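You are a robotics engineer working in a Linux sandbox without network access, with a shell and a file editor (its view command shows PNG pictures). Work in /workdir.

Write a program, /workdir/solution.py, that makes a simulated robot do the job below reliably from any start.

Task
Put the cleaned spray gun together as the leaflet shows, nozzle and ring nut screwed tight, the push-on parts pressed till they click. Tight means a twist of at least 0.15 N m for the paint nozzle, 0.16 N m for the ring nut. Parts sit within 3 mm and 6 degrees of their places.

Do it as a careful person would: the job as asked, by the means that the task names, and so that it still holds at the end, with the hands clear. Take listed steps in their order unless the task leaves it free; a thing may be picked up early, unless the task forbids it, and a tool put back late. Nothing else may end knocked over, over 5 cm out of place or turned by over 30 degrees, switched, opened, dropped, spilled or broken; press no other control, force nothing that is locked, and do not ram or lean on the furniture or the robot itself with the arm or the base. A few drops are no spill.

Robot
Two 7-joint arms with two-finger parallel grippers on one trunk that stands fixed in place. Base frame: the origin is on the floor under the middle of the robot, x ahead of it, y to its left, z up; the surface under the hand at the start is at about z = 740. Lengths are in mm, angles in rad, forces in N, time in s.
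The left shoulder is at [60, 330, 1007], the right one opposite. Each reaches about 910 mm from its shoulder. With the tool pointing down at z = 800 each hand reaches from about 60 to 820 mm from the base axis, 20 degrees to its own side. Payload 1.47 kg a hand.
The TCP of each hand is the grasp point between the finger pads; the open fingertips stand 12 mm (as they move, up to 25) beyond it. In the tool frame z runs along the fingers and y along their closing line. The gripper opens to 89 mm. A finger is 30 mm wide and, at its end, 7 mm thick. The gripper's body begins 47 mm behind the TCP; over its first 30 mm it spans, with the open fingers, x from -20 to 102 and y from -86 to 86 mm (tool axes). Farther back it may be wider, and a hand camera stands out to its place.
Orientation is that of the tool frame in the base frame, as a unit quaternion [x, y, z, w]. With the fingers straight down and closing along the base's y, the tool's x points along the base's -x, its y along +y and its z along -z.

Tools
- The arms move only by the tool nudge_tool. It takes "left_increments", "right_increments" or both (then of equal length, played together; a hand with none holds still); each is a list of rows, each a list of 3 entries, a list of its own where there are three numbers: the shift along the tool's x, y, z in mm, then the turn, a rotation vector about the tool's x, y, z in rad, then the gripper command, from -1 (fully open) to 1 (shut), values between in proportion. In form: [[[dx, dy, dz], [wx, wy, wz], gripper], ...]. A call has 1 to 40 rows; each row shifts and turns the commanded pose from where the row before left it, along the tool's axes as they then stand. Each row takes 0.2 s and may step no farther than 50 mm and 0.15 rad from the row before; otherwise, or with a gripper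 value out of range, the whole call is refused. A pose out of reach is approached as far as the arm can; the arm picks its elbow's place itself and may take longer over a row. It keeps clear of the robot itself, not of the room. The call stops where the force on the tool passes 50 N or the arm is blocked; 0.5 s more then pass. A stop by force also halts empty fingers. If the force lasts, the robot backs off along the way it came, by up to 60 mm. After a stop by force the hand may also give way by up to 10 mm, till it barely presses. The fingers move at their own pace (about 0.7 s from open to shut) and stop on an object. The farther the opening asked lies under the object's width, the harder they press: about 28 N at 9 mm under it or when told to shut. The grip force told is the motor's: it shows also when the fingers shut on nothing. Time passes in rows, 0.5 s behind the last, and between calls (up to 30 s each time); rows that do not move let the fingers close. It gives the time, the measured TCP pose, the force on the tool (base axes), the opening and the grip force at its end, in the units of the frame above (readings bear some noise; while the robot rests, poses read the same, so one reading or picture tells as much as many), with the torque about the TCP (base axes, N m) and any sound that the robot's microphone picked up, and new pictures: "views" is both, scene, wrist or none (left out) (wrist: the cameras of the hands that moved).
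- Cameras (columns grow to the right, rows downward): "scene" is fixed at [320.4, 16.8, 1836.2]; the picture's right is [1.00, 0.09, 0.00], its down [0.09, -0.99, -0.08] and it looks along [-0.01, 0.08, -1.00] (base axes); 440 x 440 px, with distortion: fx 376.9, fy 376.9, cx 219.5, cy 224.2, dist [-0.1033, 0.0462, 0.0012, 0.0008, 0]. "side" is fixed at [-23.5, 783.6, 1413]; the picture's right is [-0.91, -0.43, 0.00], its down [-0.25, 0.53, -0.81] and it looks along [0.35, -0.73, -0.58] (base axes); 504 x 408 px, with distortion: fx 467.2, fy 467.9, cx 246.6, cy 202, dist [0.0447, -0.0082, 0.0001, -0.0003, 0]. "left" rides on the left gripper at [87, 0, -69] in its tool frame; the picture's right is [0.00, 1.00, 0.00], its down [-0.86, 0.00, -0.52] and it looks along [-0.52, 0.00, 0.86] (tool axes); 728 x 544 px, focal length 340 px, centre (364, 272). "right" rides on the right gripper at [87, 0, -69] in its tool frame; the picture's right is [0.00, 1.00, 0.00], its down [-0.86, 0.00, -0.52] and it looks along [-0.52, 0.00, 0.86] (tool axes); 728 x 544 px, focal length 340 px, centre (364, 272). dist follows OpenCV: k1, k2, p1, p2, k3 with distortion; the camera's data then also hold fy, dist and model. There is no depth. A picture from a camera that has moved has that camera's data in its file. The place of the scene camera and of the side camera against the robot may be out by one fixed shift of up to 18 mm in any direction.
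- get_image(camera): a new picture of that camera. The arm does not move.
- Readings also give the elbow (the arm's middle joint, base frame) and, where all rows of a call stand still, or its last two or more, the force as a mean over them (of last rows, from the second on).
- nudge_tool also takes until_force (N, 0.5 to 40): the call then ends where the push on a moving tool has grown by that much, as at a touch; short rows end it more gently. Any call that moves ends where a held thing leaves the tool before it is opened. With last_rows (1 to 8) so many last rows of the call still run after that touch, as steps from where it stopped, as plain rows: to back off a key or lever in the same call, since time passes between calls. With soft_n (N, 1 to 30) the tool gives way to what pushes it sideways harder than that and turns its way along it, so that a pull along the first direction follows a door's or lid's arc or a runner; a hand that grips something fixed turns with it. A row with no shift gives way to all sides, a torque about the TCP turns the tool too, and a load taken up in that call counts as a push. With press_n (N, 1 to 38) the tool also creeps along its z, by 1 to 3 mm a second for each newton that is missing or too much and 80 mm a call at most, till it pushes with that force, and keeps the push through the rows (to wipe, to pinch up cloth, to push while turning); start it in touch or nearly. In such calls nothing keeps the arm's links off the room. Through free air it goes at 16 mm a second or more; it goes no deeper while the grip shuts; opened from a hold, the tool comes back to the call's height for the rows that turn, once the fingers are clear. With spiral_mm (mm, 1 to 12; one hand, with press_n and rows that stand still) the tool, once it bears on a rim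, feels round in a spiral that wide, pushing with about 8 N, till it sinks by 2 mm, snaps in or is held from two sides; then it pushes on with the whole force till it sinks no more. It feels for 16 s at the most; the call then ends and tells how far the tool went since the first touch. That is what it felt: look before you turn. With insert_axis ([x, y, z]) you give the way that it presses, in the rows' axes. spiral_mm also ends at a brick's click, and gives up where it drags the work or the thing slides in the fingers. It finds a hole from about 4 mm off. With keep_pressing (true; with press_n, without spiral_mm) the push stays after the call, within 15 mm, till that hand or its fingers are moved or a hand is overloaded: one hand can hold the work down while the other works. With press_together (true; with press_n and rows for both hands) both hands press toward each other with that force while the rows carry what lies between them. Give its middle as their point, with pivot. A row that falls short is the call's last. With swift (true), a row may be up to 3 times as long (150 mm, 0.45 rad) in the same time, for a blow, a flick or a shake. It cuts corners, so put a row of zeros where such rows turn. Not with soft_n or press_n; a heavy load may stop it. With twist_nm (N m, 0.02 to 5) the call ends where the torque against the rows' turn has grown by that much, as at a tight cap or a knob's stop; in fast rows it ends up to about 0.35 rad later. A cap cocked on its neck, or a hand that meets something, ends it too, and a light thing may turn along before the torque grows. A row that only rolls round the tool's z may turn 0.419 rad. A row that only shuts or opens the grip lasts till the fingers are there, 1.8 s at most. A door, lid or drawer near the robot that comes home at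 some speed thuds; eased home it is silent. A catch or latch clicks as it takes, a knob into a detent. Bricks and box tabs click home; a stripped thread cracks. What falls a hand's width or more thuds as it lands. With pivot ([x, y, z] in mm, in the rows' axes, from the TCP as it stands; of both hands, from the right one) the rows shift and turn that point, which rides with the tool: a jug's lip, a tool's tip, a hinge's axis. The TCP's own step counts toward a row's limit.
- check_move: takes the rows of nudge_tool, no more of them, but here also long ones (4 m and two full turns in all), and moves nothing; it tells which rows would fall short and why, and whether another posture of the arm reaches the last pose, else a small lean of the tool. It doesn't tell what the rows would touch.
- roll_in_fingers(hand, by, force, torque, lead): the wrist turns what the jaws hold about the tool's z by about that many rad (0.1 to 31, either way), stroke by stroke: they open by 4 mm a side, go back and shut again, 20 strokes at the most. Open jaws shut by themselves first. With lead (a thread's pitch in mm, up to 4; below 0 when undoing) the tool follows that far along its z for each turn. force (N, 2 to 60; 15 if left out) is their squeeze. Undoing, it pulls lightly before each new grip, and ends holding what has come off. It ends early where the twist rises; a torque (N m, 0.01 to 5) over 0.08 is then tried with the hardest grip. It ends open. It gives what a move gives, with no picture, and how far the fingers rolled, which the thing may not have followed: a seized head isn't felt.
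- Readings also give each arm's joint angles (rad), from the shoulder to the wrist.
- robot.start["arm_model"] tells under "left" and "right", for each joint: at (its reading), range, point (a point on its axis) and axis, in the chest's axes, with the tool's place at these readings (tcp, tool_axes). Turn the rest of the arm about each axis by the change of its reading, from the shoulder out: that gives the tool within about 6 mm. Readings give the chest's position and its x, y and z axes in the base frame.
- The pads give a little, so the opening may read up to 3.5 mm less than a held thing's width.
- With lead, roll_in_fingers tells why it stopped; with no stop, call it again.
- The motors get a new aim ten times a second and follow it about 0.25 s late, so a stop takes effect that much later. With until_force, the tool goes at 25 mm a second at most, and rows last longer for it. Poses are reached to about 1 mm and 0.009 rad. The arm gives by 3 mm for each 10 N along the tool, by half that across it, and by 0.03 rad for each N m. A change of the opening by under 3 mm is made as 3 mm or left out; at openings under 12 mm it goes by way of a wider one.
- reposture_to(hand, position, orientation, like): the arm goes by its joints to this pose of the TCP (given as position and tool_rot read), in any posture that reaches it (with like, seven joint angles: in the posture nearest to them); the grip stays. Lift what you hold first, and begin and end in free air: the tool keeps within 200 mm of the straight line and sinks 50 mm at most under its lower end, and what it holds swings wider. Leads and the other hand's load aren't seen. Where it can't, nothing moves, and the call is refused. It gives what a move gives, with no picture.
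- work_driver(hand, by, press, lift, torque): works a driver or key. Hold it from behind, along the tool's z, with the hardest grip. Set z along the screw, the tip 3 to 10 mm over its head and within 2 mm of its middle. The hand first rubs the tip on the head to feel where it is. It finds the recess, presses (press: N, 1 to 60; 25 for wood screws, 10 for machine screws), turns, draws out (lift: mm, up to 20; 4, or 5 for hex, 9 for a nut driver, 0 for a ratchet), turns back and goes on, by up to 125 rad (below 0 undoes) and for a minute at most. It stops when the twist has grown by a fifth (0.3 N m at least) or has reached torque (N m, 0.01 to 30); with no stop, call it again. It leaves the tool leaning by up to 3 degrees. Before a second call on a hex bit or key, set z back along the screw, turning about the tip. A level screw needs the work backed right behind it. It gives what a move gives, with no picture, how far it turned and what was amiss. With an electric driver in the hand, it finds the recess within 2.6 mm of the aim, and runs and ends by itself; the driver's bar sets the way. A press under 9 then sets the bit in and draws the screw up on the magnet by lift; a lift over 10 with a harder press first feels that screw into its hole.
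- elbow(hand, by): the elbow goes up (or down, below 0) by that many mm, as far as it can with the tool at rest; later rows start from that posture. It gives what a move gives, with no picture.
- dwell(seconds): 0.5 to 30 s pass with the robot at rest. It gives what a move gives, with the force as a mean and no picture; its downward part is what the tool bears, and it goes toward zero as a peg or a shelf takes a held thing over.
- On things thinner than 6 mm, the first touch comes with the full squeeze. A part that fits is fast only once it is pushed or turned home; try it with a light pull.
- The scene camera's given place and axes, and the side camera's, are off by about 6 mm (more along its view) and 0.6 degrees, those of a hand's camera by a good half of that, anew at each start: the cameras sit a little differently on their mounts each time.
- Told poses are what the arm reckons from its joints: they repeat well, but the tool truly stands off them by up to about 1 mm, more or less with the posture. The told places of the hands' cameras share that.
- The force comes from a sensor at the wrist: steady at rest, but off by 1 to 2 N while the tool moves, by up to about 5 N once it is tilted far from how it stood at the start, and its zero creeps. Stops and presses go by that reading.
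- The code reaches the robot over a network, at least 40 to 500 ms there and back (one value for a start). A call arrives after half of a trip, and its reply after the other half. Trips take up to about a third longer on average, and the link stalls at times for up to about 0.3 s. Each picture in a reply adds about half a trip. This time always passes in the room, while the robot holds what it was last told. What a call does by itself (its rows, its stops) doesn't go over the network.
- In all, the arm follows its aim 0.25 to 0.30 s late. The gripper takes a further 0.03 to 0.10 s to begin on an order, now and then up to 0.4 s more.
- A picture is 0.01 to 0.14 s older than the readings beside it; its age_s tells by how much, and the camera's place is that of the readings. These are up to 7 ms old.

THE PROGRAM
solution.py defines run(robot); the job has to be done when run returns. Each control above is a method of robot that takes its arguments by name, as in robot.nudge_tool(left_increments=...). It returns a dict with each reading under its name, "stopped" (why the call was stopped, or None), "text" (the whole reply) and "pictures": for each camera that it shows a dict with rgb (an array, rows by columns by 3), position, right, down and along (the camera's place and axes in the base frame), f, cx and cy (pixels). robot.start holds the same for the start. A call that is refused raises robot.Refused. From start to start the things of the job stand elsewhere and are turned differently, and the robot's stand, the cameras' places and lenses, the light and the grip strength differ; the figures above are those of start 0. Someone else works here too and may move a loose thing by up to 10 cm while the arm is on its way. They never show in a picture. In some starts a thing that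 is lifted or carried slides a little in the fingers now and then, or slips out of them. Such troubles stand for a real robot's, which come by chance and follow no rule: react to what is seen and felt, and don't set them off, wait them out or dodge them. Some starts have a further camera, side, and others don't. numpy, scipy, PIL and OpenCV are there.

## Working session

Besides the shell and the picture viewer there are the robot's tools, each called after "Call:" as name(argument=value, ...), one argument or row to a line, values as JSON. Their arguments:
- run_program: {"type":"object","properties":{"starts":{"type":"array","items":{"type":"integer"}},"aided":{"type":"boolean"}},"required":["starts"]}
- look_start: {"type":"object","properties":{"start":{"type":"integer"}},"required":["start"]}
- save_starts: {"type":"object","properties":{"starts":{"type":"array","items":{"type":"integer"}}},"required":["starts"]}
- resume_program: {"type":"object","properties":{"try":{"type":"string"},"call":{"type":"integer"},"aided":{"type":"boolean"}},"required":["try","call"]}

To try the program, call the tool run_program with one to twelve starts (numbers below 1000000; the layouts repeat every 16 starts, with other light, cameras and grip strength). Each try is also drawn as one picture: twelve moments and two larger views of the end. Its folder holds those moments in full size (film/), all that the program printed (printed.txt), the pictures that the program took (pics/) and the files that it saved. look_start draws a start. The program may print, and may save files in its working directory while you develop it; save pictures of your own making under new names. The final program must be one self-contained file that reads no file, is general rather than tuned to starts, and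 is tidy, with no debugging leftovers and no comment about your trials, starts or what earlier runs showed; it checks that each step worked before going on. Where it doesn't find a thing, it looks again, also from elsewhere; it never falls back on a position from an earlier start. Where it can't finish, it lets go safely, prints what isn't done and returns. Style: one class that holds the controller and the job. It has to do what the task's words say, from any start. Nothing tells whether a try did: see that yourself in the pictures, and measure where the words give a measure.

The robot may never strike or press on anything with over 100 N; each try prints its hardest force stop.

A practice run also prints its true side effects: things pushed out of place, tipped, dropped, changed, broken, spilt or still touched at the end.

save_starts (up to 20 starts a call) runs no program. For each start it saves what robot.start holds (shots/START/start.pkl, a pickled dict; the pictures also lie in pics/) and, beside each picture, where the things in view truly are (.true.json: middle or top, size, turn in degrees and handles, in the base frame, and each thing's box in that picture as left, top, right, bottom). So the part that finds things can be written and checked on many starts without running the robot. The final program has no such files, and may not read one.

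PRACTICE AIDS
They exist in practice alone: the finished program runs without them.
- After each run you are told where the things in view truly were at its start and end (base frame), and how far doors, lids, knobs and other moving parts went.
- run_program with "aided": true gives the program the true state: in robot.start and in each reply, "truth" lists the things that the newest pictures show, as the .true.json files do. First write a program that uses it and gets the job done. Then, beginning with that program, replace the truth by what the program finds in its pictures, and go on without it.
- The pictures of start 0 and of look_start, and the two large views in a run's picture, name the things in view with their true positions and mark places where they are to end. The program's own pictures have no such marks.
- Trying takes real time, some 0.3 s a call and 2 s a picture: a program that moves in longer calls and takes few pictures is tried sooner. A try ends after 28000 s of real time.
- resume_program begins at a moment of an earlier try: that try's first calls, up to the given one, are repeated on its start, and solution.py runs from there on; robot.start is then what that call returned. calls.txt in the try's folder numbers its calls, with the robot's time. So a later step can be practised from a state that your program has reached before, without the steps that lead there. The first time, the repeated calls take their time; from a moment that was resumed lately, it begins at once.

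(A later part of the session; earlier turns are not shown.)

View /workdir/runs/095_start157/film.png

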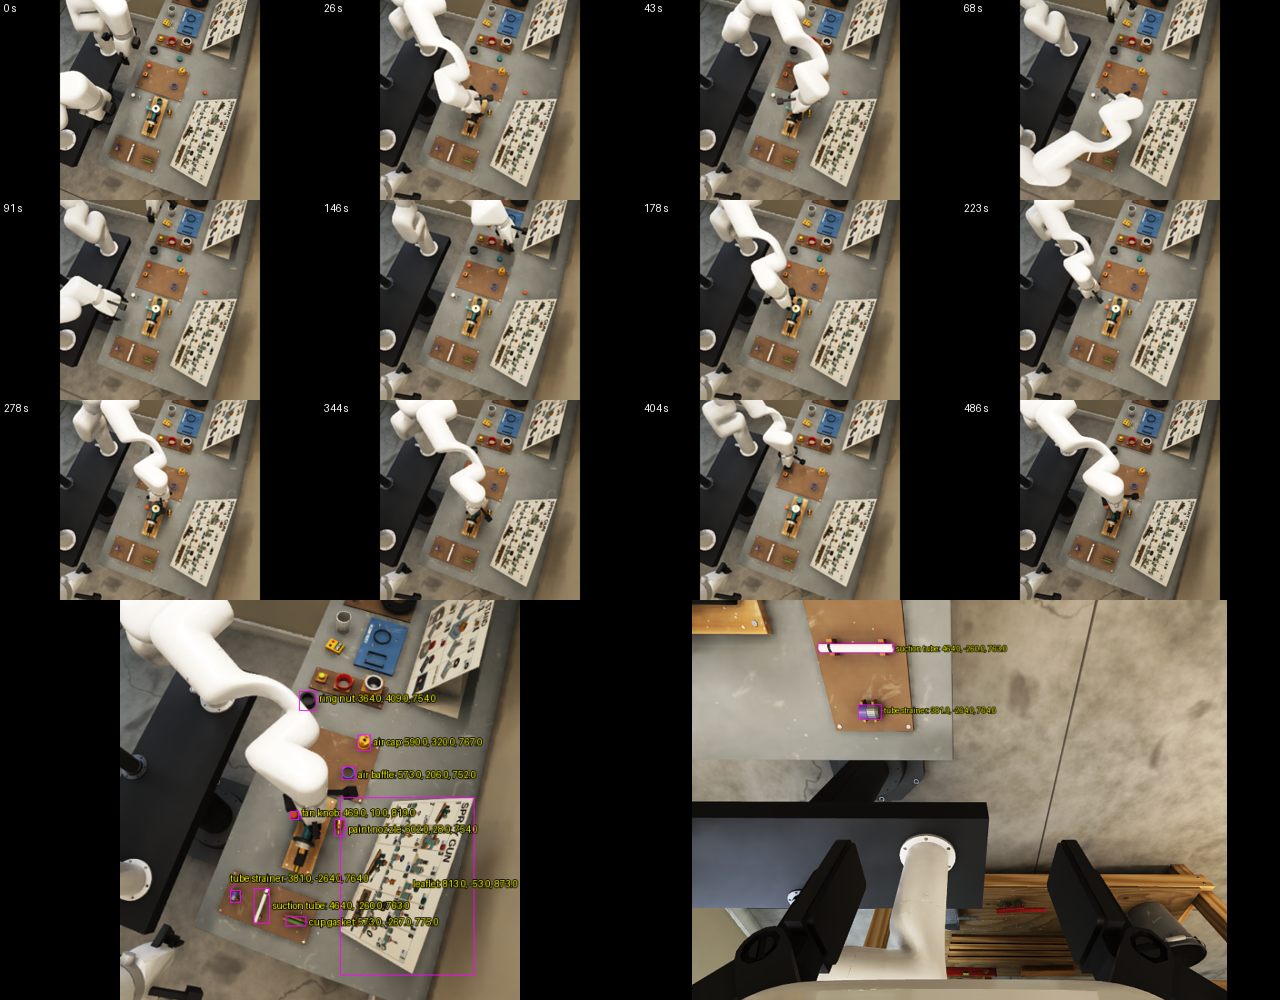

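Call:
run_program(
  starts=[149,132,160,161,162,163,164,165,166,167,168,169],
)

```text
start 149: the program ran to its end; ended at 1043 s after 616 calls; force stops 0; side effects: none; picture: runs/096_start149/film.png
truly, at the start (base frame, mm): valve spring middle [581.0, 214.0, 758.0], turned -71.0 degrees; valve stem middle [524.0, -15.0, 766.0], turned -122.0 degrees; nozzle seal middle [275.0, 240.0, 757.0], turned -90.0 degrees; air baffle middle [347.0, 16.0, 746.0], turned -17.0 degrees; air cap middle [319.0, -85.0, 761.0], turned 138.0 degrees; air filter middle [268.0, 5.0, 761.0], turned -103.0 degrees; paint nozzle middle [325.0, -175.0, 754.0], turned 62.0 degrees; ring nut middle [472.0, 169.0, 760.0], turned -173.0 degrees; filter cover middle [630.0, 263.0, 750.0], turned 102.0 degrees; fan knob middle [313.0, 143.0, 754.0], turned -61.0 degrees; cup gasket middle [473.0, -317.0, 775.0], turned -180.0 degrees; suction tube middle [364.0, -310.0, 763.0], turned 0.0 degrees; tube strainer middle [281.0, -314.0, 764.0], turned 180.0 degrees; leaflet middle [727.0, -85.0, 873.0], turned -76.0 degrees
truly, at the end (base frame, mm): valve spring middle [424.0, -40.0, 863.0], turned -111.0 degrees; valve stem middle [425.0, -40.0, 882.0], turned -166.0 degrees; nozzle seal middle [426.0, -40.0, 867.0], turned -122.0 degrees; air baffle middle [425.0, -39.0, 871.0], turned -121.0 degrees; air cap middle [425.0, -40.0, 898.0], turned 85.0 degrees; air filter middle [425.0, 20.0, 811.0], turned -87.0 degrees; paint nozzle middle [425.0, -40.0, 890.0], turned 69.0 degrees; ring nut middle [425.0, -40.0, 872.0], turned 162.0 degrees; filter cover middle [425.0, 20.0, 827.0], turned 42.0 degrees; fan knob middle [369.0, -40.0, 819.0], turned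 -61.0 degrees; cup gasket middle [425.0, -114.0, 840.0], turned -180.0 degrees; suction tube middle [425.0, -162.0, 840.0], turned 0.0 degrees; tube strainer middle [425.0, -214.0, 840.0], turned 179.0 degrees; flow cup middle [460.0, 460.0, 781.0], turned -90.0 degrees; paint sieve middle [360.0, 460.0, 762.0], turned -90.0 degrees; bubble level middle [280.0, 460.0, 759.0], turned -90.0 degrees
The spray gun is put together.

start 132: the program ran to its end; ended at 1082 s after 626 calls; force stops 0; side effects: none; picture: runs/096_start132/film.png
truly, at the start (base frame, mm): valve spring middle [595.0, 60.0, 758.0], turned -148.0 degrees; valve stem middle [485.0, 501.0, 766.0], turned -6.0 degrees; nozzle seal middle [375.0, 390.0, 757.0], turned -90.0 degrees; air baffle middle [595.0, 197.0, 746.0], turned 97.0 degrees; air cap middle [483.0, 345.0, 767.0], turned -69.0 degrees; air filter middle [552.0, 264.0, 767.0], turned -45.0 degrees; paint nozzle middle [628.0, 466.0, 754.0], turned 59.0 degrees; ring nut middle [412.0, 140.0, 754.0], turned -171.0 degrees; filter cover middle [611.0, 398.0, 756.0], turned -106.0 degrees; fan knob middle [344.0, 317.0, 754.0], turned 26.0 degrees; cup gasket middle [573.0, -167.0, 775.0], turned -180.0 degrees; suction tube middle [464.0, -160.0, 763.0], turned 0.0 degrees; tube strainer middle [381.0, -164.0, 764.0], turned 180.0 degrees
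truly, at the end (base frame, mm): valve spring middle [525.0, 110.0, 863.0], turned -178.0 degrees; valve stem middle [526.0, 111.0, 882.0], turned 24.0 degrees; nozzle seal middle [525.0, 111.0, 867.0], turned -103.0 degrees; air baffle middle [526.0, 111.0, 871.0], turned 98.0 degrees; air cap middle [526.0, 110.0, 898.0], turned -89.0 degrees; air filter middle [525.0, 170.0, 811.0], turned -90.0 degrees; paint nozzle middle [525.0, 110.0, 890.0], turned 131.0 degrees; ring nut middle [525.0, 110.0, 872.0], turned -152.0 degrees; filter cover middle [525.0, 170.0, 827.0], turned -165.0 degrees; fan knob middle [469.0, 110.0, 819.0], turned 10.0 degrees; cup gasket middle [525.0, 36.0, 840.0], turned -180.0 degrees; suction tube middle [525.0, -12.0, 840.0], turned 0.0 degrees; tube strainer middle [525.0, -64.0, 840.0], turned 178.0 degrees; paint sieve middle [460.0, 610.0, 762.0], turned -90.0 degrees; flow cup middle [560.0, 610.0, 781.0], turned -90.0 degrees
The spray gun is put together.

start 160: the program ran to its end; ended at 1105 s after 605 calls; force stops 0; side effects: none; picture: runs/096_start160/film.png
truly, at the start (base frame, mm): valve spring middle [444.0, 301.0, 764.0], turned 54.0 degrees; valve stem middle [375.0, 466.0, 766.0], turned -78.0 degrees; nozzle seal middle [275.0, 340.0, 757.0], turned -90.0 degrees; air baffle middle [651.0, 241.0, 746.0], turned 82.0 degrees; air cap middle [312.0, 114.0, 761.0], turned 6.0 degrees; air filter middle [223.0, 258.0, 761.0], turned 179.0 degrees; paint nozzle middle [212.0, 66.0, 754.0], turned -100.0 degrees; ring nut middle [474.0, 201.0, 760.0], turned -40.0 degrees; filter cover middle [351.0, 188.0, 756.0], turned 57.0 degrees; fan knob middle [498.0, 116.0, 748.0], turned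 22.0 degrees; cup gasket middle [473.0, -217.0, 775.0], turned 180.0 degrees; suction tube middle [364.0, -210.0, 763.0], turned 0.0 degrees; tube strainer middle [281.0, -214.0, 764.0], turned 180.0 degrees; flow cup middle [460.0, 560.0, 781.0], turned -90.0 degrees; paint sieve middle [360.0, 560.0, 762.0], turned -90.0 degrees; bubble level middle [280.0, 560.0, 759.0], turned -90.0 degrees
truly, at the end (base frame, mm): valve spring middle [426.0, 60.0, 863.0], turned 26.0 degrees; valve stem middle [426.0, 60.0, 882.0], turned -88.0 degrees; nozzle seal middle [424.0, 59.0, 867.0], turned -123.0 degrees; air baffle middle [425.0, 59.0, 871.0], turned -51.0 degrees; air cap middle [426.0, 60.0, 898.0], turned 89.0 degrees; air filter middle [425.0, 120.0, 811.0], turned 179.0 degrees; paint nozzle middle [425.0, 60.0, 890.0], turned -139.0 degrees; ring nut middle [425.0, 60.0, 872.0], turned -75.0 degrees; filter cover middle [425.0, 120.0, 827.0], turned 12.0 degrees; fan knob middle [369.0, 60.0, 819.0], turned 22.0 degrees; cup gasket middle [425.0, -15.0, 840.0], turned 0.0 degrees; suction tube middle [425.0, -62.0, 840.0], turned 0.0 degrees; tube strainer middle [425.0, -114.0, 840.0], turned 1.0 degrees; flow cup middle [460.0, 560.0, 781.0], turned -90.0 degrees; paint sieve middle [360.0, 560.0, 762.0], turned -90.0 degrees; bubble level middle [280.0, 560.0, 759.0], turned -90.0 degrees
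Setback with the air cap: something has been moved.
The spray gun is put together.

start 161: the program ran to its end; ended at 1165 s after 694 calls; force stops 0; side effects: none; picture: runs/096_start161/film.png
truly, at the start (base frame, mm): valve spring middle [595.0, 234.0, 764.0], turned -30.0 degrees; valve stem middle [660.0, 14.0, 766.0], turned 148.0 degrees; nozzle seal middle [375.0, 290.0, 757.0], turned -90.0 degrees; air baffle middle [445.0, -49.0, 746.0], turned 46.0 degrees; air cap middle [361.0, 407.0, 761.0], turned -173.0 degrees; air filter middle [548.0, 212.0, 767.0], turned 101.0 degrees; paint nozzle middle [567.0, -153.0, 751.0], turned 104.0 degrees; ring nut middle [411.0, -143.0, 754.0], turned -165.0 degrees; filter cover middle [427.0, 59.0, 750.0], turned 19.0 degrees; fan knob middle [310.0, 213.0, 748.0], turned 143.0 degrees; cup gasket middle [573.0, -267.0, 775.0], turned -180.0 degrees; suction tube middle [464.0, -260.0, 763.0], turned 0.0 degrees; tube strainer middle [381.0, -264.0, 764.0], turned 180.0 degrees
truly, at the end (base frame, mm): valve spring middle [525.0, 10.0, 863.0], turned -55.0 degrees; valve stem middle [524.0, 10.0, 882.0], turned 162.0 degrees; nozzle seal middle [525.0, 10.0, 867.0], turned -25.0 degrees; air baffle middle [524.0, 11.0, 871.0], turned -180.0 degrees; air cap middle [525.0, 10.0, 898.0], turned 90.0 degrees; air filter middle [525.0, 70.0, 811.0], turned 72.0 degrees; paint nozzle middle [525.0, 10.0, 890.0], turned 22.0 degrees; ring nut middle [525.0, 10.0, 872.0], turned -134.0 degrees; filter cover middle [525.0, 70.0, 827.0], turned 19.0 degrees; fan knob middle [469.0, 10.0, 819.0], turned 143.0 degrees; cup gasket middle [525.0, -64.0, 840.0], turned 0.0 degrees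; suction tube middle [525.0, -112.0, 840.0], turned 0.0 degrees; tube strainer middle [525.0, -164.0, 840.0], turned 179.0 degrees; bubble level middle [380.0, 510.0, 759.0], turned -90.0 degrees; paint sieve middle [460.0, 510.0, 762.0], turned -90.0 degrees; flow cup middle [560.0, 510.0, 781.0], turned -90.0 degrees
Setback with the nozzle seal: the hand was stopped on its way.
Setback with the paint nozzle: it isn't in the fingers.
The spray gun is put together.

start 162: the program ran to its end; ended at 1043 s after 575 calls; force stops 0; side effects: none; picture: runs/096_start162/film.png
truly, at the start (base frame, mm): valve spring middle [291.0, 503.0, 758.0], turned 127.0 degrees; valve stem middle [368.0, 521.0, 766.0], turned -156.0 degrees; nozzle seal middle [275.0, 440.0, 757.0], turned -90.0 degrees; air baffle middle [433.0, 331.0, 752.0], turned 30.0 degrees; air cap middle [228.0, 292.0, 765.0], turned -99.0 degrees; air filter middle [483.0, 227.0, 761.0], turned -6.0 degrees; paint nozzle middle [557.0, 232.0, 754.0], turned 166.0 degrees; ring nut middle [515.0, 141.0, 754.0], turned 62.0 degrees; filter cover middle [259.0, 116.0, 750.0], turned 126.0 degrees; fan knob middle [512.0, 25.0, 748.0], turned 36.0 degrees; cup gasket middle [473.0, -117.0, 775.0], turned -180.0 degrees; suction tube middle [364.0, -110.0, 763.0], turned 0.0 degrees; tube strainer middle [281.0, -114.0, 764.0], turned 180.0 degrees; flow cup middle [460.0, 660.0, 781.0], turned -90.0 degrees; paint sieve middle [360.0, 660.0, 762.0], turned -90.0 degrees; bubble level middle [280.0, 660.0, 759.0], turned -90.0 degrees
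truly, at the end (base frame, mm): valve spring middle [425.0, 160.0, 863.0], turned 72.0 degrees; valve stem middle [425.0, 160.0, 882.0], turned 164.0 degrees; nozzle seal middle [424.0, 160.0, 867.0], turned -130.0 degrees; air baffle middle [425.0, 160.0, 871.0], turned -1.0 degrees; air cap middle [425.0, 160.0, 898.0], turned -91.0 degrees; air filter middle [425.0, 220.0, 811.0], turned -65.0 degrees; paint nozzle middle [425.0, 160.0, 890.0], turned -51.0 degrees; ring nut middle [425.0, 160.0, 872.0], turned 72.0 degrees; filter cover middle [425.0, 220.0, 827.0], turned 112.0 degrees; fan knob middle [369.0, 160.0, 819.0], turned 36.0 degrees; cup gasket middle [425.0, 86.0, 840.0], turned 0.0 degrees; suction tube middle [425.0, 38.0, 840.0], turned 1.0 degrees; tube strainer middle [425.0, -14.0, 840.0], turned 178.0 degrees; flow cup middle [460.0, 660.0, 781.0], turned -90.0 degrees; paint sieve middle [360.0, 660.0, 762.0], turned -90.0 degrees; bubble level middle [280.0, 660.0, 759.0], turned -90.0 degrees
The spray gun is put together.

start 163: the program ran to its end; ended at 1021 s after 578 calls; force stops 0; side effects: none; picture: runs/096_start163/film.png
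truly, at the start (base frame, mm): valve spring middle [473.0, 211.0, 764.0], turned 81.0 degrees; valve stem middle [476.0, 99.0, 772.0], turned 140.0 degrees; nozzle seal middle [325.0, 240.0, 757.0], turned -90.0 degrees; air baffle middle [362.0, 13.0, 746.0], turned -118.0 degrees; air cap middle [646.0, 278.0, 761.0], turned 146.0 degrees; air filter middle [561.0, 201.0, 767.0], turned 96.0 degrees; paint nozzle middle [514.0, 323.0, 754.0], turned 43.0 degrees; ring nut middle [420.0, 153.0, 760.0], turned -85.0 degrees; filter cover middle [331.0, 357.0, 750.0], turned 12.0 degrees; fan knob middle [534.0, -13.0, 748.0], turned 62.0 degrees; cup gasket middle [523.0, -317.0, 775.0], turned -180.0 degrees; suction tube middle [414.0, -310.0, 763.0], turned 0.0 degrees; tube strainer middle [331.0, -314.0, 764.0], turned 180.0 degrees; leaflet middle [747.0, -39.0, 873.0], turned -84.0 degrees; bubble level middle [330.0, 460.0, 759.0], turned -90.0 degrees
truly, at the end (base frame, mm): valve spring middle [475.0, -40.0, 863.0], turned 57.0 degrees; valve stem middle [476.0, -40.0, 882.0], turned 169.0 degrees; nozzle seal middle [475.0, -39.0, 867.0], turned -115.0 degrees; air baffle middle [476.0, -40.0, 871.0], turned -179.0 degrees; air cap middle [475.0, -40.0, 898.0], turned 89.0 degrees; air filter middle [476.0, 20.0, 811.0], turned 66.0 degrees; paint nozzle middle [475.0, -40.0, 890.0], turned 29.0 degrees; ring nut middle [475.0, -40.0, 872.0], turned -94.0 degrees; filter cover middle [475.0, 20.0, 827.0], turned -48.0 degrees; fan knob middle [419.0, -40.0, 819.0], turned -163.0 degrees; cup gasket middle [475.0, -114.0, 840.0], turned 0.0 degrees; suction tube middle [475.0, -162.0, 840.0], turned 0.0 degrees; tube strainer middle [475.0, -214.0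, 840.0], turned 178.0 degrees; bubble level middle [330.0, 460.0, 759.0], turned -90.0 degrees; paint sieve middle [410.0, 460.0, 762.0], turned -90.0 degrees; flow cup middle [510.0, 460.0, 781.0], turned -90.0 degrees
The spray gun is put together.

start 164: the program ran to its end; ended at 1276 s after 611 calls; force stops 0; side effects: none; picture: runs/096_start164/film.png
truly, at the start (base frame, mm): valve spring middle [595.0, 60.0, 758.0], turned -148.0 degrees; valve stem middle [485.0, 501.0, 766.0], turned -6.0 degrees; nozzle seal middle [375.0, 390.0, 757.0], turned -90.0 degrees; air baffle middle [595.0, 197.0, 746.0], turned 97.0 degrees; air cap middle [483.0, 345.0, 767.0], turned -69.0 degrees; air filter middle [552.0, 264.0, 767.0], turned -45.0 degrees; paint nozzle middle [628.0, 466.0, 754.0], turned 59.0 degrees; ring nut middle [412.0, 140.0, 754.0], turned -171.0 degrees; filter cover middle [611.0, 398.0, 756.0], turned -106.0 degrees; fan knob middle [344.0, 317.0, 754.0], turned 26.0 degrees; cup gasket middle [573.0, -167.0, 775.0], turned -180.0 degrees; suction tube middle [464.0, -160.0, 763.0], turned 0.0 degrees; tube strainer middle [381.0, -164.0, 764.0], turned 180.0 degrees
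truly, at the end (base frame, mm): valve spring middle [525.0, 110.0, 863.0], turned 176.0 degrees; valve stem middle [525.0, 110.0, 882.0], turned -36.0 degrees; nozzle seal middle [525.0, 110.0, 867.0], turned -139.0 degrees; air baffle middle [526.0, 110.0, 871.0], turned 97.0 degrees; air cap middle [525.0, 110.0, 898.0], turned -91.0 degrees; air filter middle [525.0, 170.0, 811.0], turned -79.0 degrees; paint nozzle middle [525.0, 110.0, 890.0], turned 131.0 degrees; ring nut middle [525.0, 110.0, 872.0], turned -154.0 degrees; filter cover middle [525.0, 170.0, 827.0], turned -167.0 degrees; fan knob middle [469.0, 110.0, 819.0], turned 27.0 degrees; cup gasket middle [525.0, 36.0, 840.0], turned -180.0 degrees; suction tube middle [525.0, -12.0, 840.0], turned 0.0 degrees; tube strainer middle [525.0, -64.0, 840.0], turned 179.0 degrees; bubble level middle [380.0, 610.0, 759.0], turned -90.0 degrees; paint sieve middle [460.0, 610.0, 762.0], turned -90.0 degrees; flow cup middle [560.0, 610.0, 781.0], turned -90.0 degrees
Setback with the filter cover: something has been moved.
The spray gun is put together.

start 165: the program ran to its end; ended at 1192 s after 626 calls; force stops 0; side effects: none; picture: runs/096_start165/film.png
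truly, at the start (base frame, mm): valve spring middle [581.0, 214.0, 758.0], turned -71.0 degrees; valve stem middle [524.0, -15.0, 766.0], turned -122.0 degrees; nozzle seal middle [275.0, 240.0, 757.0], turned -90.0 degrees; air baffle middle [347.0, 16.0, 746.0], turned -17.0 degrees; air cap middle [319.0, -85.0, 761.0], turned 138.0 degrees; air filter middle [268.0, 5.0, 761.0], turned -103.0 degrees; paint nozzle middle [325.0, -175.0, 754.0], turned 62.0 degrees; ring nut middle [472.0, 169.0, 760.0], turned -173.0 degrees; filter cover middle [630.0, 263.0, 750.0], turned 102.0 degrees; fan knob middle [313.0, 143.0, 754.0], turned -61.0 degrees; cup gasket middle [473.0, -317.0, 775.0], turned 180.0 degrees; suction tube middle [364.0, -310.0, 763.0], turned 0.0 degrees; tube strainer middle [281.0, -314.0, 764.0], turned 180.0 degrees
truly, at the end (base frame, mm): valve spring middle [425.0, -40.0, 863.0], turned -114.0 degrees; valve stem middle [425.0, -40.0, 882.0], turned 172.0 degrees; nozzle seal middle [425.0, -40.0, 867.0], turned -125.0 degrees; air baffle middle [425.0, -39.0, 871.0], turned -121.0 degrees; air cap middle [425.0, -39.0, 898.0], turned 91.0 degrees; air filter middle [425.0, 20.0, 811.0], turned -85.0 degrees; paint nozzle middle [425.0, -40.0, 890.0], turned -39.0 degrees; ring nut middle [425.0, -40.0, 872.0], turned 167.0 degrees; filter cover middle [425.0, 20.0, 827.0], turned 42.0 degrees; fan knob middle [369.0, -40.0, 819.0], turned -63.0 degrees; cup gasket middle [425.0, -115.0, 840.0], turned 180.0 degrees; suction tube middle [425.0, -162.0, 840.0], turned 0.0 degrees; tube strainer middle [425.0, -214.0, 840.0], turned 178.0 degrees; flow cup middle [460.0, 460.0, 781.0], turned -90.0 degrees; paint sieve middle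 [360.0, 460.0, 762.0], turned -90.0 degrees; bubble level middle [280.0, 460.0, 759.0], turned -90.0 degrees
Setback with the paint nozzle: something has been moved.
The spray gun is put together.

start 166: the program ran to its end; ended at 1027 s after 599 calls; force stops 0; side effects: none; picture: runs/096_start166/film.png
truly, at the start (base frame, mm): valve spring middle [300.0, -90.0, 758.0], turned -157.0 degrees; valve stem middle [401.0, -60.0, 766.0], turned -92.0 degrees; nozzle seal middle [325.0, 240.0, 757.0], turned -90.0 degrees; air baffle middle [318.0, -187.0, 746.0], turned 49.0 degrees; air cap middle [441.0, 367.0, 761.0], turned -64.0 degrees; air filter middle [502.0, 360.0, 761.0], turned 32.0 degrees; paint nozzle middle [406.0, -147.0, 754.0], turned -1.0 degrees; ring nut middle [452.0, 179.0, 760.0], turned -75.0 degrees; filter cover middle [544.0, 219.0, 756.0], turned -144.0 degrees; fan knob middle [577.0, -110.0, 748.0], turned 148.0 degrees; cup gasket middle [523.0, -317.0, 775.0], turned -180.0 degrees; suction tube middle [414.0, -310.0, 763.0], turned 0.0 degrees; tube strainer middle [331.0, -314.0, 764.0], turned 180.0 degrees
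truly, at the end (base frame, mm): valve spring middle [475.0, -40.0, 863.0], turned -161.0 degrees; valve stem middle [476.0, -40.0, 883.0], turned 13.0 degrees; nozzle seal middle [474.0, -40.0, 867.0], turned -123.0 degrees; air baffle middle [475.0, -40.0, 871.0], turned 48.0 degrees; air cap middle [475.0, -40.0, 898.0], turned -92.0 degrees; air filter middle [475.0, 20.0, 811.0], turned -11.0 degrees; paint nozzle middle [475.0, -40.0, 890.0], turned -90.0 degrees; ring nut middle [475.0, -40.0, 872.0], turned -108.0 degrees; filter cover middle [475.0, 20.0, 827.0], turned 171.0 degrees; fan knob middle [419.0, -40.0, 819.0], turned 147.0 degrees; cup gasket middle [475.0, -114.0, 840.0], turned -180.0 degrees; suction tube middle [475.0, -162.0, 840.0], turned 1.0 degrees; tube strainer middle [475.0, -214.0, 840.0], turned 178.0 degrees; bubble level middle [330.0, 460.0, 759.0], turned -90.0 degrees; paint sieve middle [410.0, 460.0, 762.0], turned -90.0 degrees; flow cup middle [510.0, 460.0, 781.0], turned -90.0 degrees
Setback with the air cap: the hand was stopped on its way.
The spray gun is put together.

start 167: the program ran to its end; ended at 1154 s after 605 calls; force stops 0; side effects: none; picture: runs/096_start167/film.png
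truly, at the start (base frame, mm): valve spring middle [313.0, -39.0, 758.0], turned 94.0 degrees; valve stem middle [353.0, 118.0, 766.0], turned 123.0 degrees; nozzle seal middle [325.0, 390.0, 757.0], turned -90.0 degrees; air baffle middle [561.0, 419.0, 752.0], turned 58.0 degrees; air cap middle [530.0, 344.0, 767.0], turned -26.0 degrees; air filter middle [633.0, 424.0, 761.0], turned 70.0 degrees; paint nozzle middle [383.0, 179.0, 754.0], turned 69.0 degrees; ring nut middle [550.0, 219.0, 760.0], turned 51.0 degrees; filter cover middle [381.0, 284.0, 756.0], turned -179.0 degrees; fan knob middle [405.0, 34.0, 748.0], turned 120.0 degrees; cup gasket middle [523.0, -167.0, 775.0], turned -180.0 degrees; suction tube middle [414.0, -160.0, 763.0], turned 0.0 degrees; tube strainer middle [331.0, -164.0, 764.0], turned 180.0 degrees; leaflet middle [749.0, 70.0, 873.0], turned -87.0 degrees
truly, at the end (base frame, mm): valve spring middle [475.0, 109.0, 863.0], turned 135.0 degrees; valve stem middle [475.0, 109.0, 882.0], turned 63.0 degrees; nozzle seal middle [474.0, 110.0, 867.0], turned -132.0 degrees; air baffle middle [475.0, 110.0, 871.0], turned 15.0 degrees; air cap middle [475.0, 111.0, 898.0], turned -86.0 degrees; air filter middle [475.0, 170.0, 811.0], turned 11.0 degrees; paint nozzle middle [475.0, 110.0, 890.0], turned -140.0 degrees; ring nut middle [475.0, 110.0, 872.0], turned 46.0 degrees; filter cover middle [475.0, 170.0, 827.0], turned 138.0 degrees; fan knob middle [419.0, 110.0, 819.0], turned 135.0 degrees; cup gasket middle [475.0, 36.0, 840.0], turned -180.0 degrees; suction tube middle [475.0, -12.0, 840.0], turned 0.0 degrees; tube strainer middle [475.0, -64.0, 840.0], turned 178.0 degrees; bubble level middle [330.0,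 610.0, 759.0], turned -90.0 degrees; paint sieve middle [410.0, 610.0, 762.0], turned -90.0 degrees; flow cup middle [510.0, 610.0, 781.0], turned -90.0 degrees
The spray gun is put together.

start 168: the program ran to its end; ended at 879 s after 577 calls; force stops 0; side effects: hg seal on the floor; picture: runs/096_start168/film.png
truly, at the start (base frame, mm): valve spring middle [419.0, -8.0, 758.0], turned 63.0 degrees; valve stem middle [355.0, -138.0, 766.0], turned 42.0 degrees; nozzle seal middle [325.0, 240.0, 757.0], turned -90.0 degrees; air baffle middle [587.0, -147.0, 746.0], turned -77.0 degrees; air cap middle [545.0, 59.0, 764.0], turned -161.0 degrees; air filter middle [484.0, 138.0, 767.0], turned 109.0 degrees; paint nozzle middle [412.0, -196.0, 751.0], turned -7.0 degrees; ring nut middle [343.0, 300.0, 758.0], turned -93.0 degrees; filter cover middle [302.0, -52.0, 750.0], turned 131.0 degrees; fan knob middle [442.0, 83.0, 754.0], turned -131.0 degrees; cup gasket middle [523.0, -317.0, 775.0], turned 180.0 degrees; suction tube middle [414.0, -310.0, 763.0], turned 0.0 degrees; tube strainer middle [331.0, -314.0, 764.0], turned 180.0 degrees; leaflet middle [756.0, -63.0, 873.0], turned -99.0 degrees
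truly, at the end (base frame, mm): valve spring middle [475.0, -40.0, 863.0], turned 73.0 degrees; valve stem middle [476.0, -40.0, 882.0], turned 20.0 degrees; nozzle seal middle [252.0, 8.0, 15.0], turned -92.0 degrees; air baffle middle [587.0, -147.0, 746.0], turned -77.0 degrees; air cap middle [545.0, 59.0, 764.0], turned -161.0 degrees; air filter middle [475.0, 21.0, 811.0], turned 81.0 degrees; paint nozzle middle [412.0, -196.0, 751.0], turned -7.0 degrees; ring nut middle [343.0, 300.0, 758.0], turned -93.0 degrees; filter cover middle [475.0, 20.0, 827.0], turned 144.0 degrees; fan knob middle [419.0, -40.0, 819.0], turned -131.0 degrees; cup gasket middle [523.0, -317.0, 775.0], turned 180.0 degrees; suction tube middle [414.0, -310.0, 763.0], turned 0.0 degrees; tube strainer middle [331.0, -314.0, 764.0], turned 180.0 degrees; bubble level middle [330.0, 460.0, 759.0], turned -90.0 degrees; paint sieve middle [410.0, 460.0, 762.0], turned -90.0 degrees; flow cup middle [510.0, 460.0, 781.0], turned -90.0 degrees
Setback with the nozzle seal: the hand was stopped on its way.
Setback with the nozzle seal: it isn't to be found.
Setback with the nozzle seal: it isn't to be found.
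Setback with the nozzle seal: it isn't to be found.
Stopped (nozzle seal: it isn't to be found). Not done: nozzle seal, paint nozzle, air baffle, air cap, ring nut, cup gasket, suction tube, tube strainer.

start 169: the program ran to its end; ended at 1453 s after 652 calls; force stops 0; side effects: none; picture: runs/096_start169/film.png
truly, at the start (base frame, mm): valve spring middle [417.0, 201.0, 764.0], turned -35.0 degrees; valve stem middle [346.0, 454.0, 766.0], turned -158.0 degrees; nozzle seal middle [325.0, 340.0, 757.0], turned -90.0 degrees; air baffle middle [542.0, 62.0, 746.0], turned 50.0 degrees; air cap middle [637.0, 383.0, 761.0], turned 12.0 degrees; air filter middle [520.0, 240.0, 767.0], turned -146.0 degrees; paint nozzle middle [376.0, 11.0, 754.0], turned 36.0 degrees; ring nut middle [300.0, 154.0, 758.0], turned 66.0 degrees; filter cover middle [541.0, 372.0, 756.0], turned 30.0 degrees; fan knob middle [396.0, 111.0, 748.0], turned 83.0 degrees; cup gasket middle [523.0, -217.0, 775.0], turned -180.0 degrees; suction tube middle [414.0, -210.0, 763.0], turned 0.0 degrees; tube strainer middle [331.0, -214.0, 764.0], turned 180.0 degrees; flow cup middle [510.0, 560.0, 781.0], turned -90.0 degrees; paint sieve middle [410.0, 560.0, 762.0], turned -90.0 degrees; bubble level middle [330.0, 560.0, 759.0], turned -90.0 degrees
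truly, at the end (base frame, mm): valve spring middle [475.0, 60.0, 863.0], turned -53.0 degrees; valve stem middle [475.0, 61.0, 882.0], turned -164.0 degrees; nozzle seal middle [474.0, 60.0, 867.0], turned -129.0 degrees; air baffle middle [475.0, 60.0, 871.0], turned 18.0 degrees; air cap middle [475.0, 61.0, 898.0], turned -86.0 degrees; air filter middle [475.0, 120.0, 811.0], turned -175.0 degrees; paint nozzle middle [475.0, 60.0, 890.0], turned 144.0 degrees; ring nut middle [475.0, 60.0, 872.0], turned 107.0 degrees; filter cover middle [475.0, 120.0, 827.0], turned -31.0 degrees; fan knob middle [419.0, 60.0, 819.0], turned -23.0 degrees; cup gasket middle [475.0, -14.0, 840.0], turned 0.0 degrees; suction tube middle [475.0, -62.0, 840.0], turned 0.0 degrees; tube strainer middle [475.0, -114.0, 840.0], turned 178.0 degrees; bubble level middle [330.0, 560.0, 759.0], turned -90.0 degrees; paint sieve middle [410.0, 560.0, 762.0], turned -90.0 degrees; flow cup middle [510.0, 560.0, 781.0], turned -90.0 degrees
Setback with the paint nozzle: the hand was stopped on its way.
Setback with the air cap: something has been moved.
The spray gun is put together.
```

```bash
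cd /workdir && cmp solution.py tmp/final_096.py && echo same; ls runs/096_start168 | head; ls runs/096_start168/pics | wc -l; sed -n 1,5p runs/096_start168/calls.txt | cut -c1-300; wc -l runs/096_start168/calls.txt; wc -l src/*
```

```text
same
calls.txt
film
film.png
pics
printed.txt
solution.py
436
1 0.8 s nudge_tool
2 4.8 s reposture_to
3 5.6 s nudge_tool
4 9.6 s reposture_to
5 9.7 s get_image
577 runs/096_start168/calls.txt
   298 src/a_geometry.py
   209 src/b_models.py
   297 src/c_vision.py
   110 src/d_grasps.py
   174 src/e_controller.py
    45 src/f_bench.py
   256 src/g_finding.py
   266 src/h_planning.py
   510 src/i_handling.py
   109 src/j_job.py
     4 src/z_run.py
  2278 total
```

View /workdir/runs/096_start168/film.png

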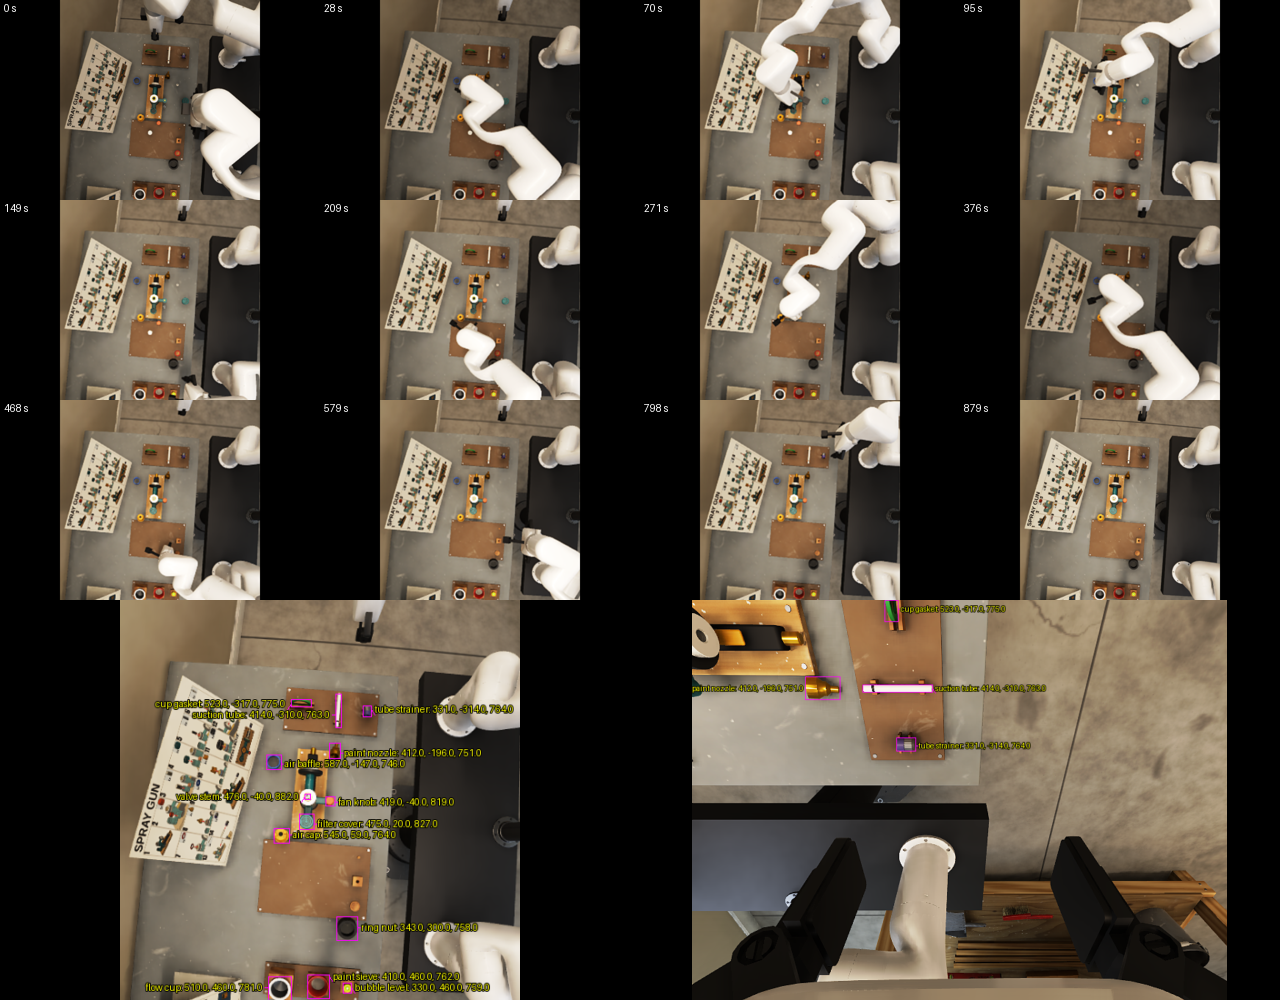

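```bash
cd /workdir && awk '$2>405 && $2<480' runs/096_start168/calls.txt; ls runs/096_start168/pics | sed -n '1,400p' | tr '\n' ' ' | cut -c1-6000; ls runs/096_start168/film
```

```text
265 406.0 s nudge_tool
266 406.1 s get_image
267 407.2 s nudge_tool
268 407.2 s get_image
269 408.3 s nudge_tool
270 408.4 s get_image
271 409.5 s nudge_tool
272 412.4 s nudge_tool
273 412.5 s get_image
274 421.2 s nudge_tool
275 421.2 s get_image
276 422.5 s nudge_tool
277 423.8 s nudge_tool
278 423.9 s get_image
279 425.7 s nudge_tool
280 427.3 s reposture_to
281 427.4 s check_move
282 429.9 s nudge_tool
283 430.0 s get_image
284 431.3 s nudge_tool
285 434.5 s nudge_tool
286 434.6 s get_image
287 437.0 s nudge_tool
288 437.0 s get_image
289 439.6 s nudge_tool
290 440.6 s nudge_tool
291 441.6 s nudge_tool
292 442.5 s nudge_tool
293 443.7 s nudge_tool
294 445.9 s nudge_tool
295 447.1 s nudge_tool
296 448.2 s nudge_tool
297 451.8 s nudge_tool
298 453.4 s nudge_tool
299 453.4 s get_image
300 455.8 s nudge_tool
301 455.8 s get_image
302 458.2 s nudge_tool
303 458.2 s get_image
304 459.2 s check_move
305 461.0 s nudge_tool
306 461.0 s get_image
307 462.4 s nudge_tool
308 464.9 s nudge_tool
309 465.0 s get_image
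310 467.5 s nudge_tool
311 467.6 s get_image
312 470.2 s nudge_tool
313 472.2 s nudge_tool
314 472.3 s get_image
315 473.1 s nudge_tool
316 474.3 s nudge_tool
317 475.9 s nudge_tool
318 476.0 s check_move
319 479.2 s nudge_tool
320 479.2 s get_image
000_left.json 000_left.png 000_right.json 000_right.png 000_scene.json 000_scene.png 000_side.json 000_side.png 006_left.json 006_left.png 010_left.json 010_left.png 012_left.json 012_left.png 015_left.json 015_left.png 017_left.json 017_left.png 020_left.json 020_left.png 022_left.json 022_left.png 025_left.json 025_left.png 027_left.json 027_left.png 030_left.json 030_left.png 036_right.json 036_right.png 039_right.json 039_right.png 041_right.json 041_right.png 044_right.json 044_right.png 046_right.json 046_right.png 049_right.json 049_right.png 052_right.json 052_right.png 054_right.json 054_right.png 057_right.json 057_right.png 060_right.json 060_right.png 062_right.json 062_right.png 065_right.json 065_right.png 067_right.json 067_right.png 070_right.json 070_right.png 072_right.json 072_right.png 077_left.json 077_left.png 079_left.json 079_left.png 082_left.json 082_left.png 084_left.json 084_left.png 088_left.json 088_left.png 091_left.json 091_left.png 094_left.json 094_left.png 098_left.json 098_left.png 101_left.json 101_left.png 104_left.json 104_left.png 106_left.json 106_left.png 109_left.json 109_left.png 113_left.json 113_left.png 117_left.json 117_left.png 131_left.json 131_left.png 136_left.json 136_left.png 139_left.json 139_left.png 141_left.json 141_left.png 146_left.json 146_left.png 148_left.json 148_left.png 151_left.json 151_left.png 153_left.json 153_left.png 157_left.json 157_left.png 160_left.json 160_left.png 165_right.json 165_right.png 169_right.json 169_right.png 171_right.json 171_right.png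 175_right.json 175_right.png 177_right.json 177_right.png 181_right.json 181_right.png 183_right.json 183_right.png 186_right.json 186_right.png 188_right.json 188_right.png 191_right.json 191_right.png 196_right.json 196_right.png 212_right.json 212_right.png 218_left.json 218_left.png 222_left.json 222_left.png 224_left.json 224_left.png 228_left.json 228_left.png 230_left.json 230_left.png 233_left.json 233_left.png 242_left.json 242_left.png 244_left.json 244_left.png 246_left.json 246_left.png 250_left.json 250_left.png 253_left.json 253_left.png 255_left.json 255_left.png 259_left.json 259_left.png 261_left.json 261_left.png 264_left.json 264_left.png 267_left.json 267_left.png 270_left.json 270_left.png 273_left.json 273_left.png 276_left.json 276_left.png 280_left.json 280_left.png 286_right.json 286_right.png 289_right.json 289_right.png 291_right.json 291_right.png 296_right.json 296_right.png 298_right.json 298_right.png 301_right.json 301_right.png 303_right.json 303_right.png 305_right.json 305_right.png 308_right.json 308_right.png 311_right.json 311_right.png 314_right.json 314_right.png 319_left.json 319_left.png 322_left.json 322_left.png 324_left.json 324_left.png 336_left.json 336_left.png 338_left.json 338_left.png 340_left.json 340_left.png 343_left.json 343_left.png 346_left.json 346_left.png 349_left.json 349_left.png 352_left.json 352_left.png 358_left.json 358_left.png 364_left.json 364_left.png 367_left.json 367_left.png 371_left.json 371_left.png 373_left.json 373_left.png 375_left.json 375_left.png 377_left.json 377_left.png 379_left.json 379_left.png 381_left.json 381_left.png 383_left.json 383_left.png 386_left.json 386_left.png 388_left.json 388_left.png 390_left.json 390_left.png 395_right.json 395_right.png 397_right.json 397_right.png 399_right.json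 399_right.png 401_right.json 401_right.png 403_right.json 403_right.png 406_right.json 406_right.png 408_right.json 408_right.png 410_right.json 410_right.png 412_right.json 412_right.png 414_right.json 414_right.png 416_right.json 416_right.png 418_right.json 418_right.png 420_right.json 420_right.png 424_left.json 424_left.png 426_left.json 426_left.png 429_left.json 429_left.png 431_left.json 431_left.png 433_left.json 433_left.png 435_left.json 435_left.png 437_left.json 437_left.png 439_left.json 439_left.png 441_left.json 441_left.png 444_left.json 444_left.png 448_left.json 448_left.png 449_left.json 449_left.png 454_left.json 454_left.png 457_left.json 457_left.png 460_left.json 460_left.png 462_left.json 462_left.png 464_left.json 464_left.png 466_left.json 466_left.png 468_left.json 468_left.png 471_left.json 471_left.png 473_left.json 473_left.png 475_left.json 475_left.png 477_left.json 477_left.png 479_left.json 479_left.png 483_right.json 483_right.png 485_right.json 485_right.png 487_right.json 487_right.png 489_right.json 489_right.png 491_right.json 491_right.png 493_right.json 493_right.png 496_right.json 496_right.png 498_right.json 498_right.png 500_right.json 500_right.png 502_right.json 502_right.png 504_right.json 504_right.png 506_right.json 506_right.png 508_right.json 508_right.png 512_left.json 512_left.png 514_left.json 514_left.png 516_left.json 516_left.png 518_left.json 518_left.png 520_left.json 520_left.png 523_left.json 523_left.png 525_left.json 525_left.png 527_left.json 527_left.png 529_left.json 529_left.png 532_left.json 532_left.png 535_left.json 535_left.png 536_left.json 536_left.png 541_left.json 541_left.png 544_left.json 544_left.png 548_left.json 548_left.png 550_left.json 550_left.png 552_left.json 552_left.png 554_left.json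 554_left.png 556_left.json 556_left.png 558_left.json 558_left.png 560_left.json 560_left.png 562_left.json 562_left.png 564_left.json 564_left.png 566_left.json 566_left.png 570_right.json 570_right.png 572_right.json 572_right.png 575_right.json 575_right.png 577_right.json 577_right.png 579_right.json 579_right.png 581_right.json 581_right.png 583_right.json 583_right.png 
00_0s.png
01_28s.png
02_70s.png
03_95s.png
04_149s.png
05_209s.png
06_271s.png
07_376s.png
08_468s.png
09_579s.png
10_798s.png
11_879s.png
```

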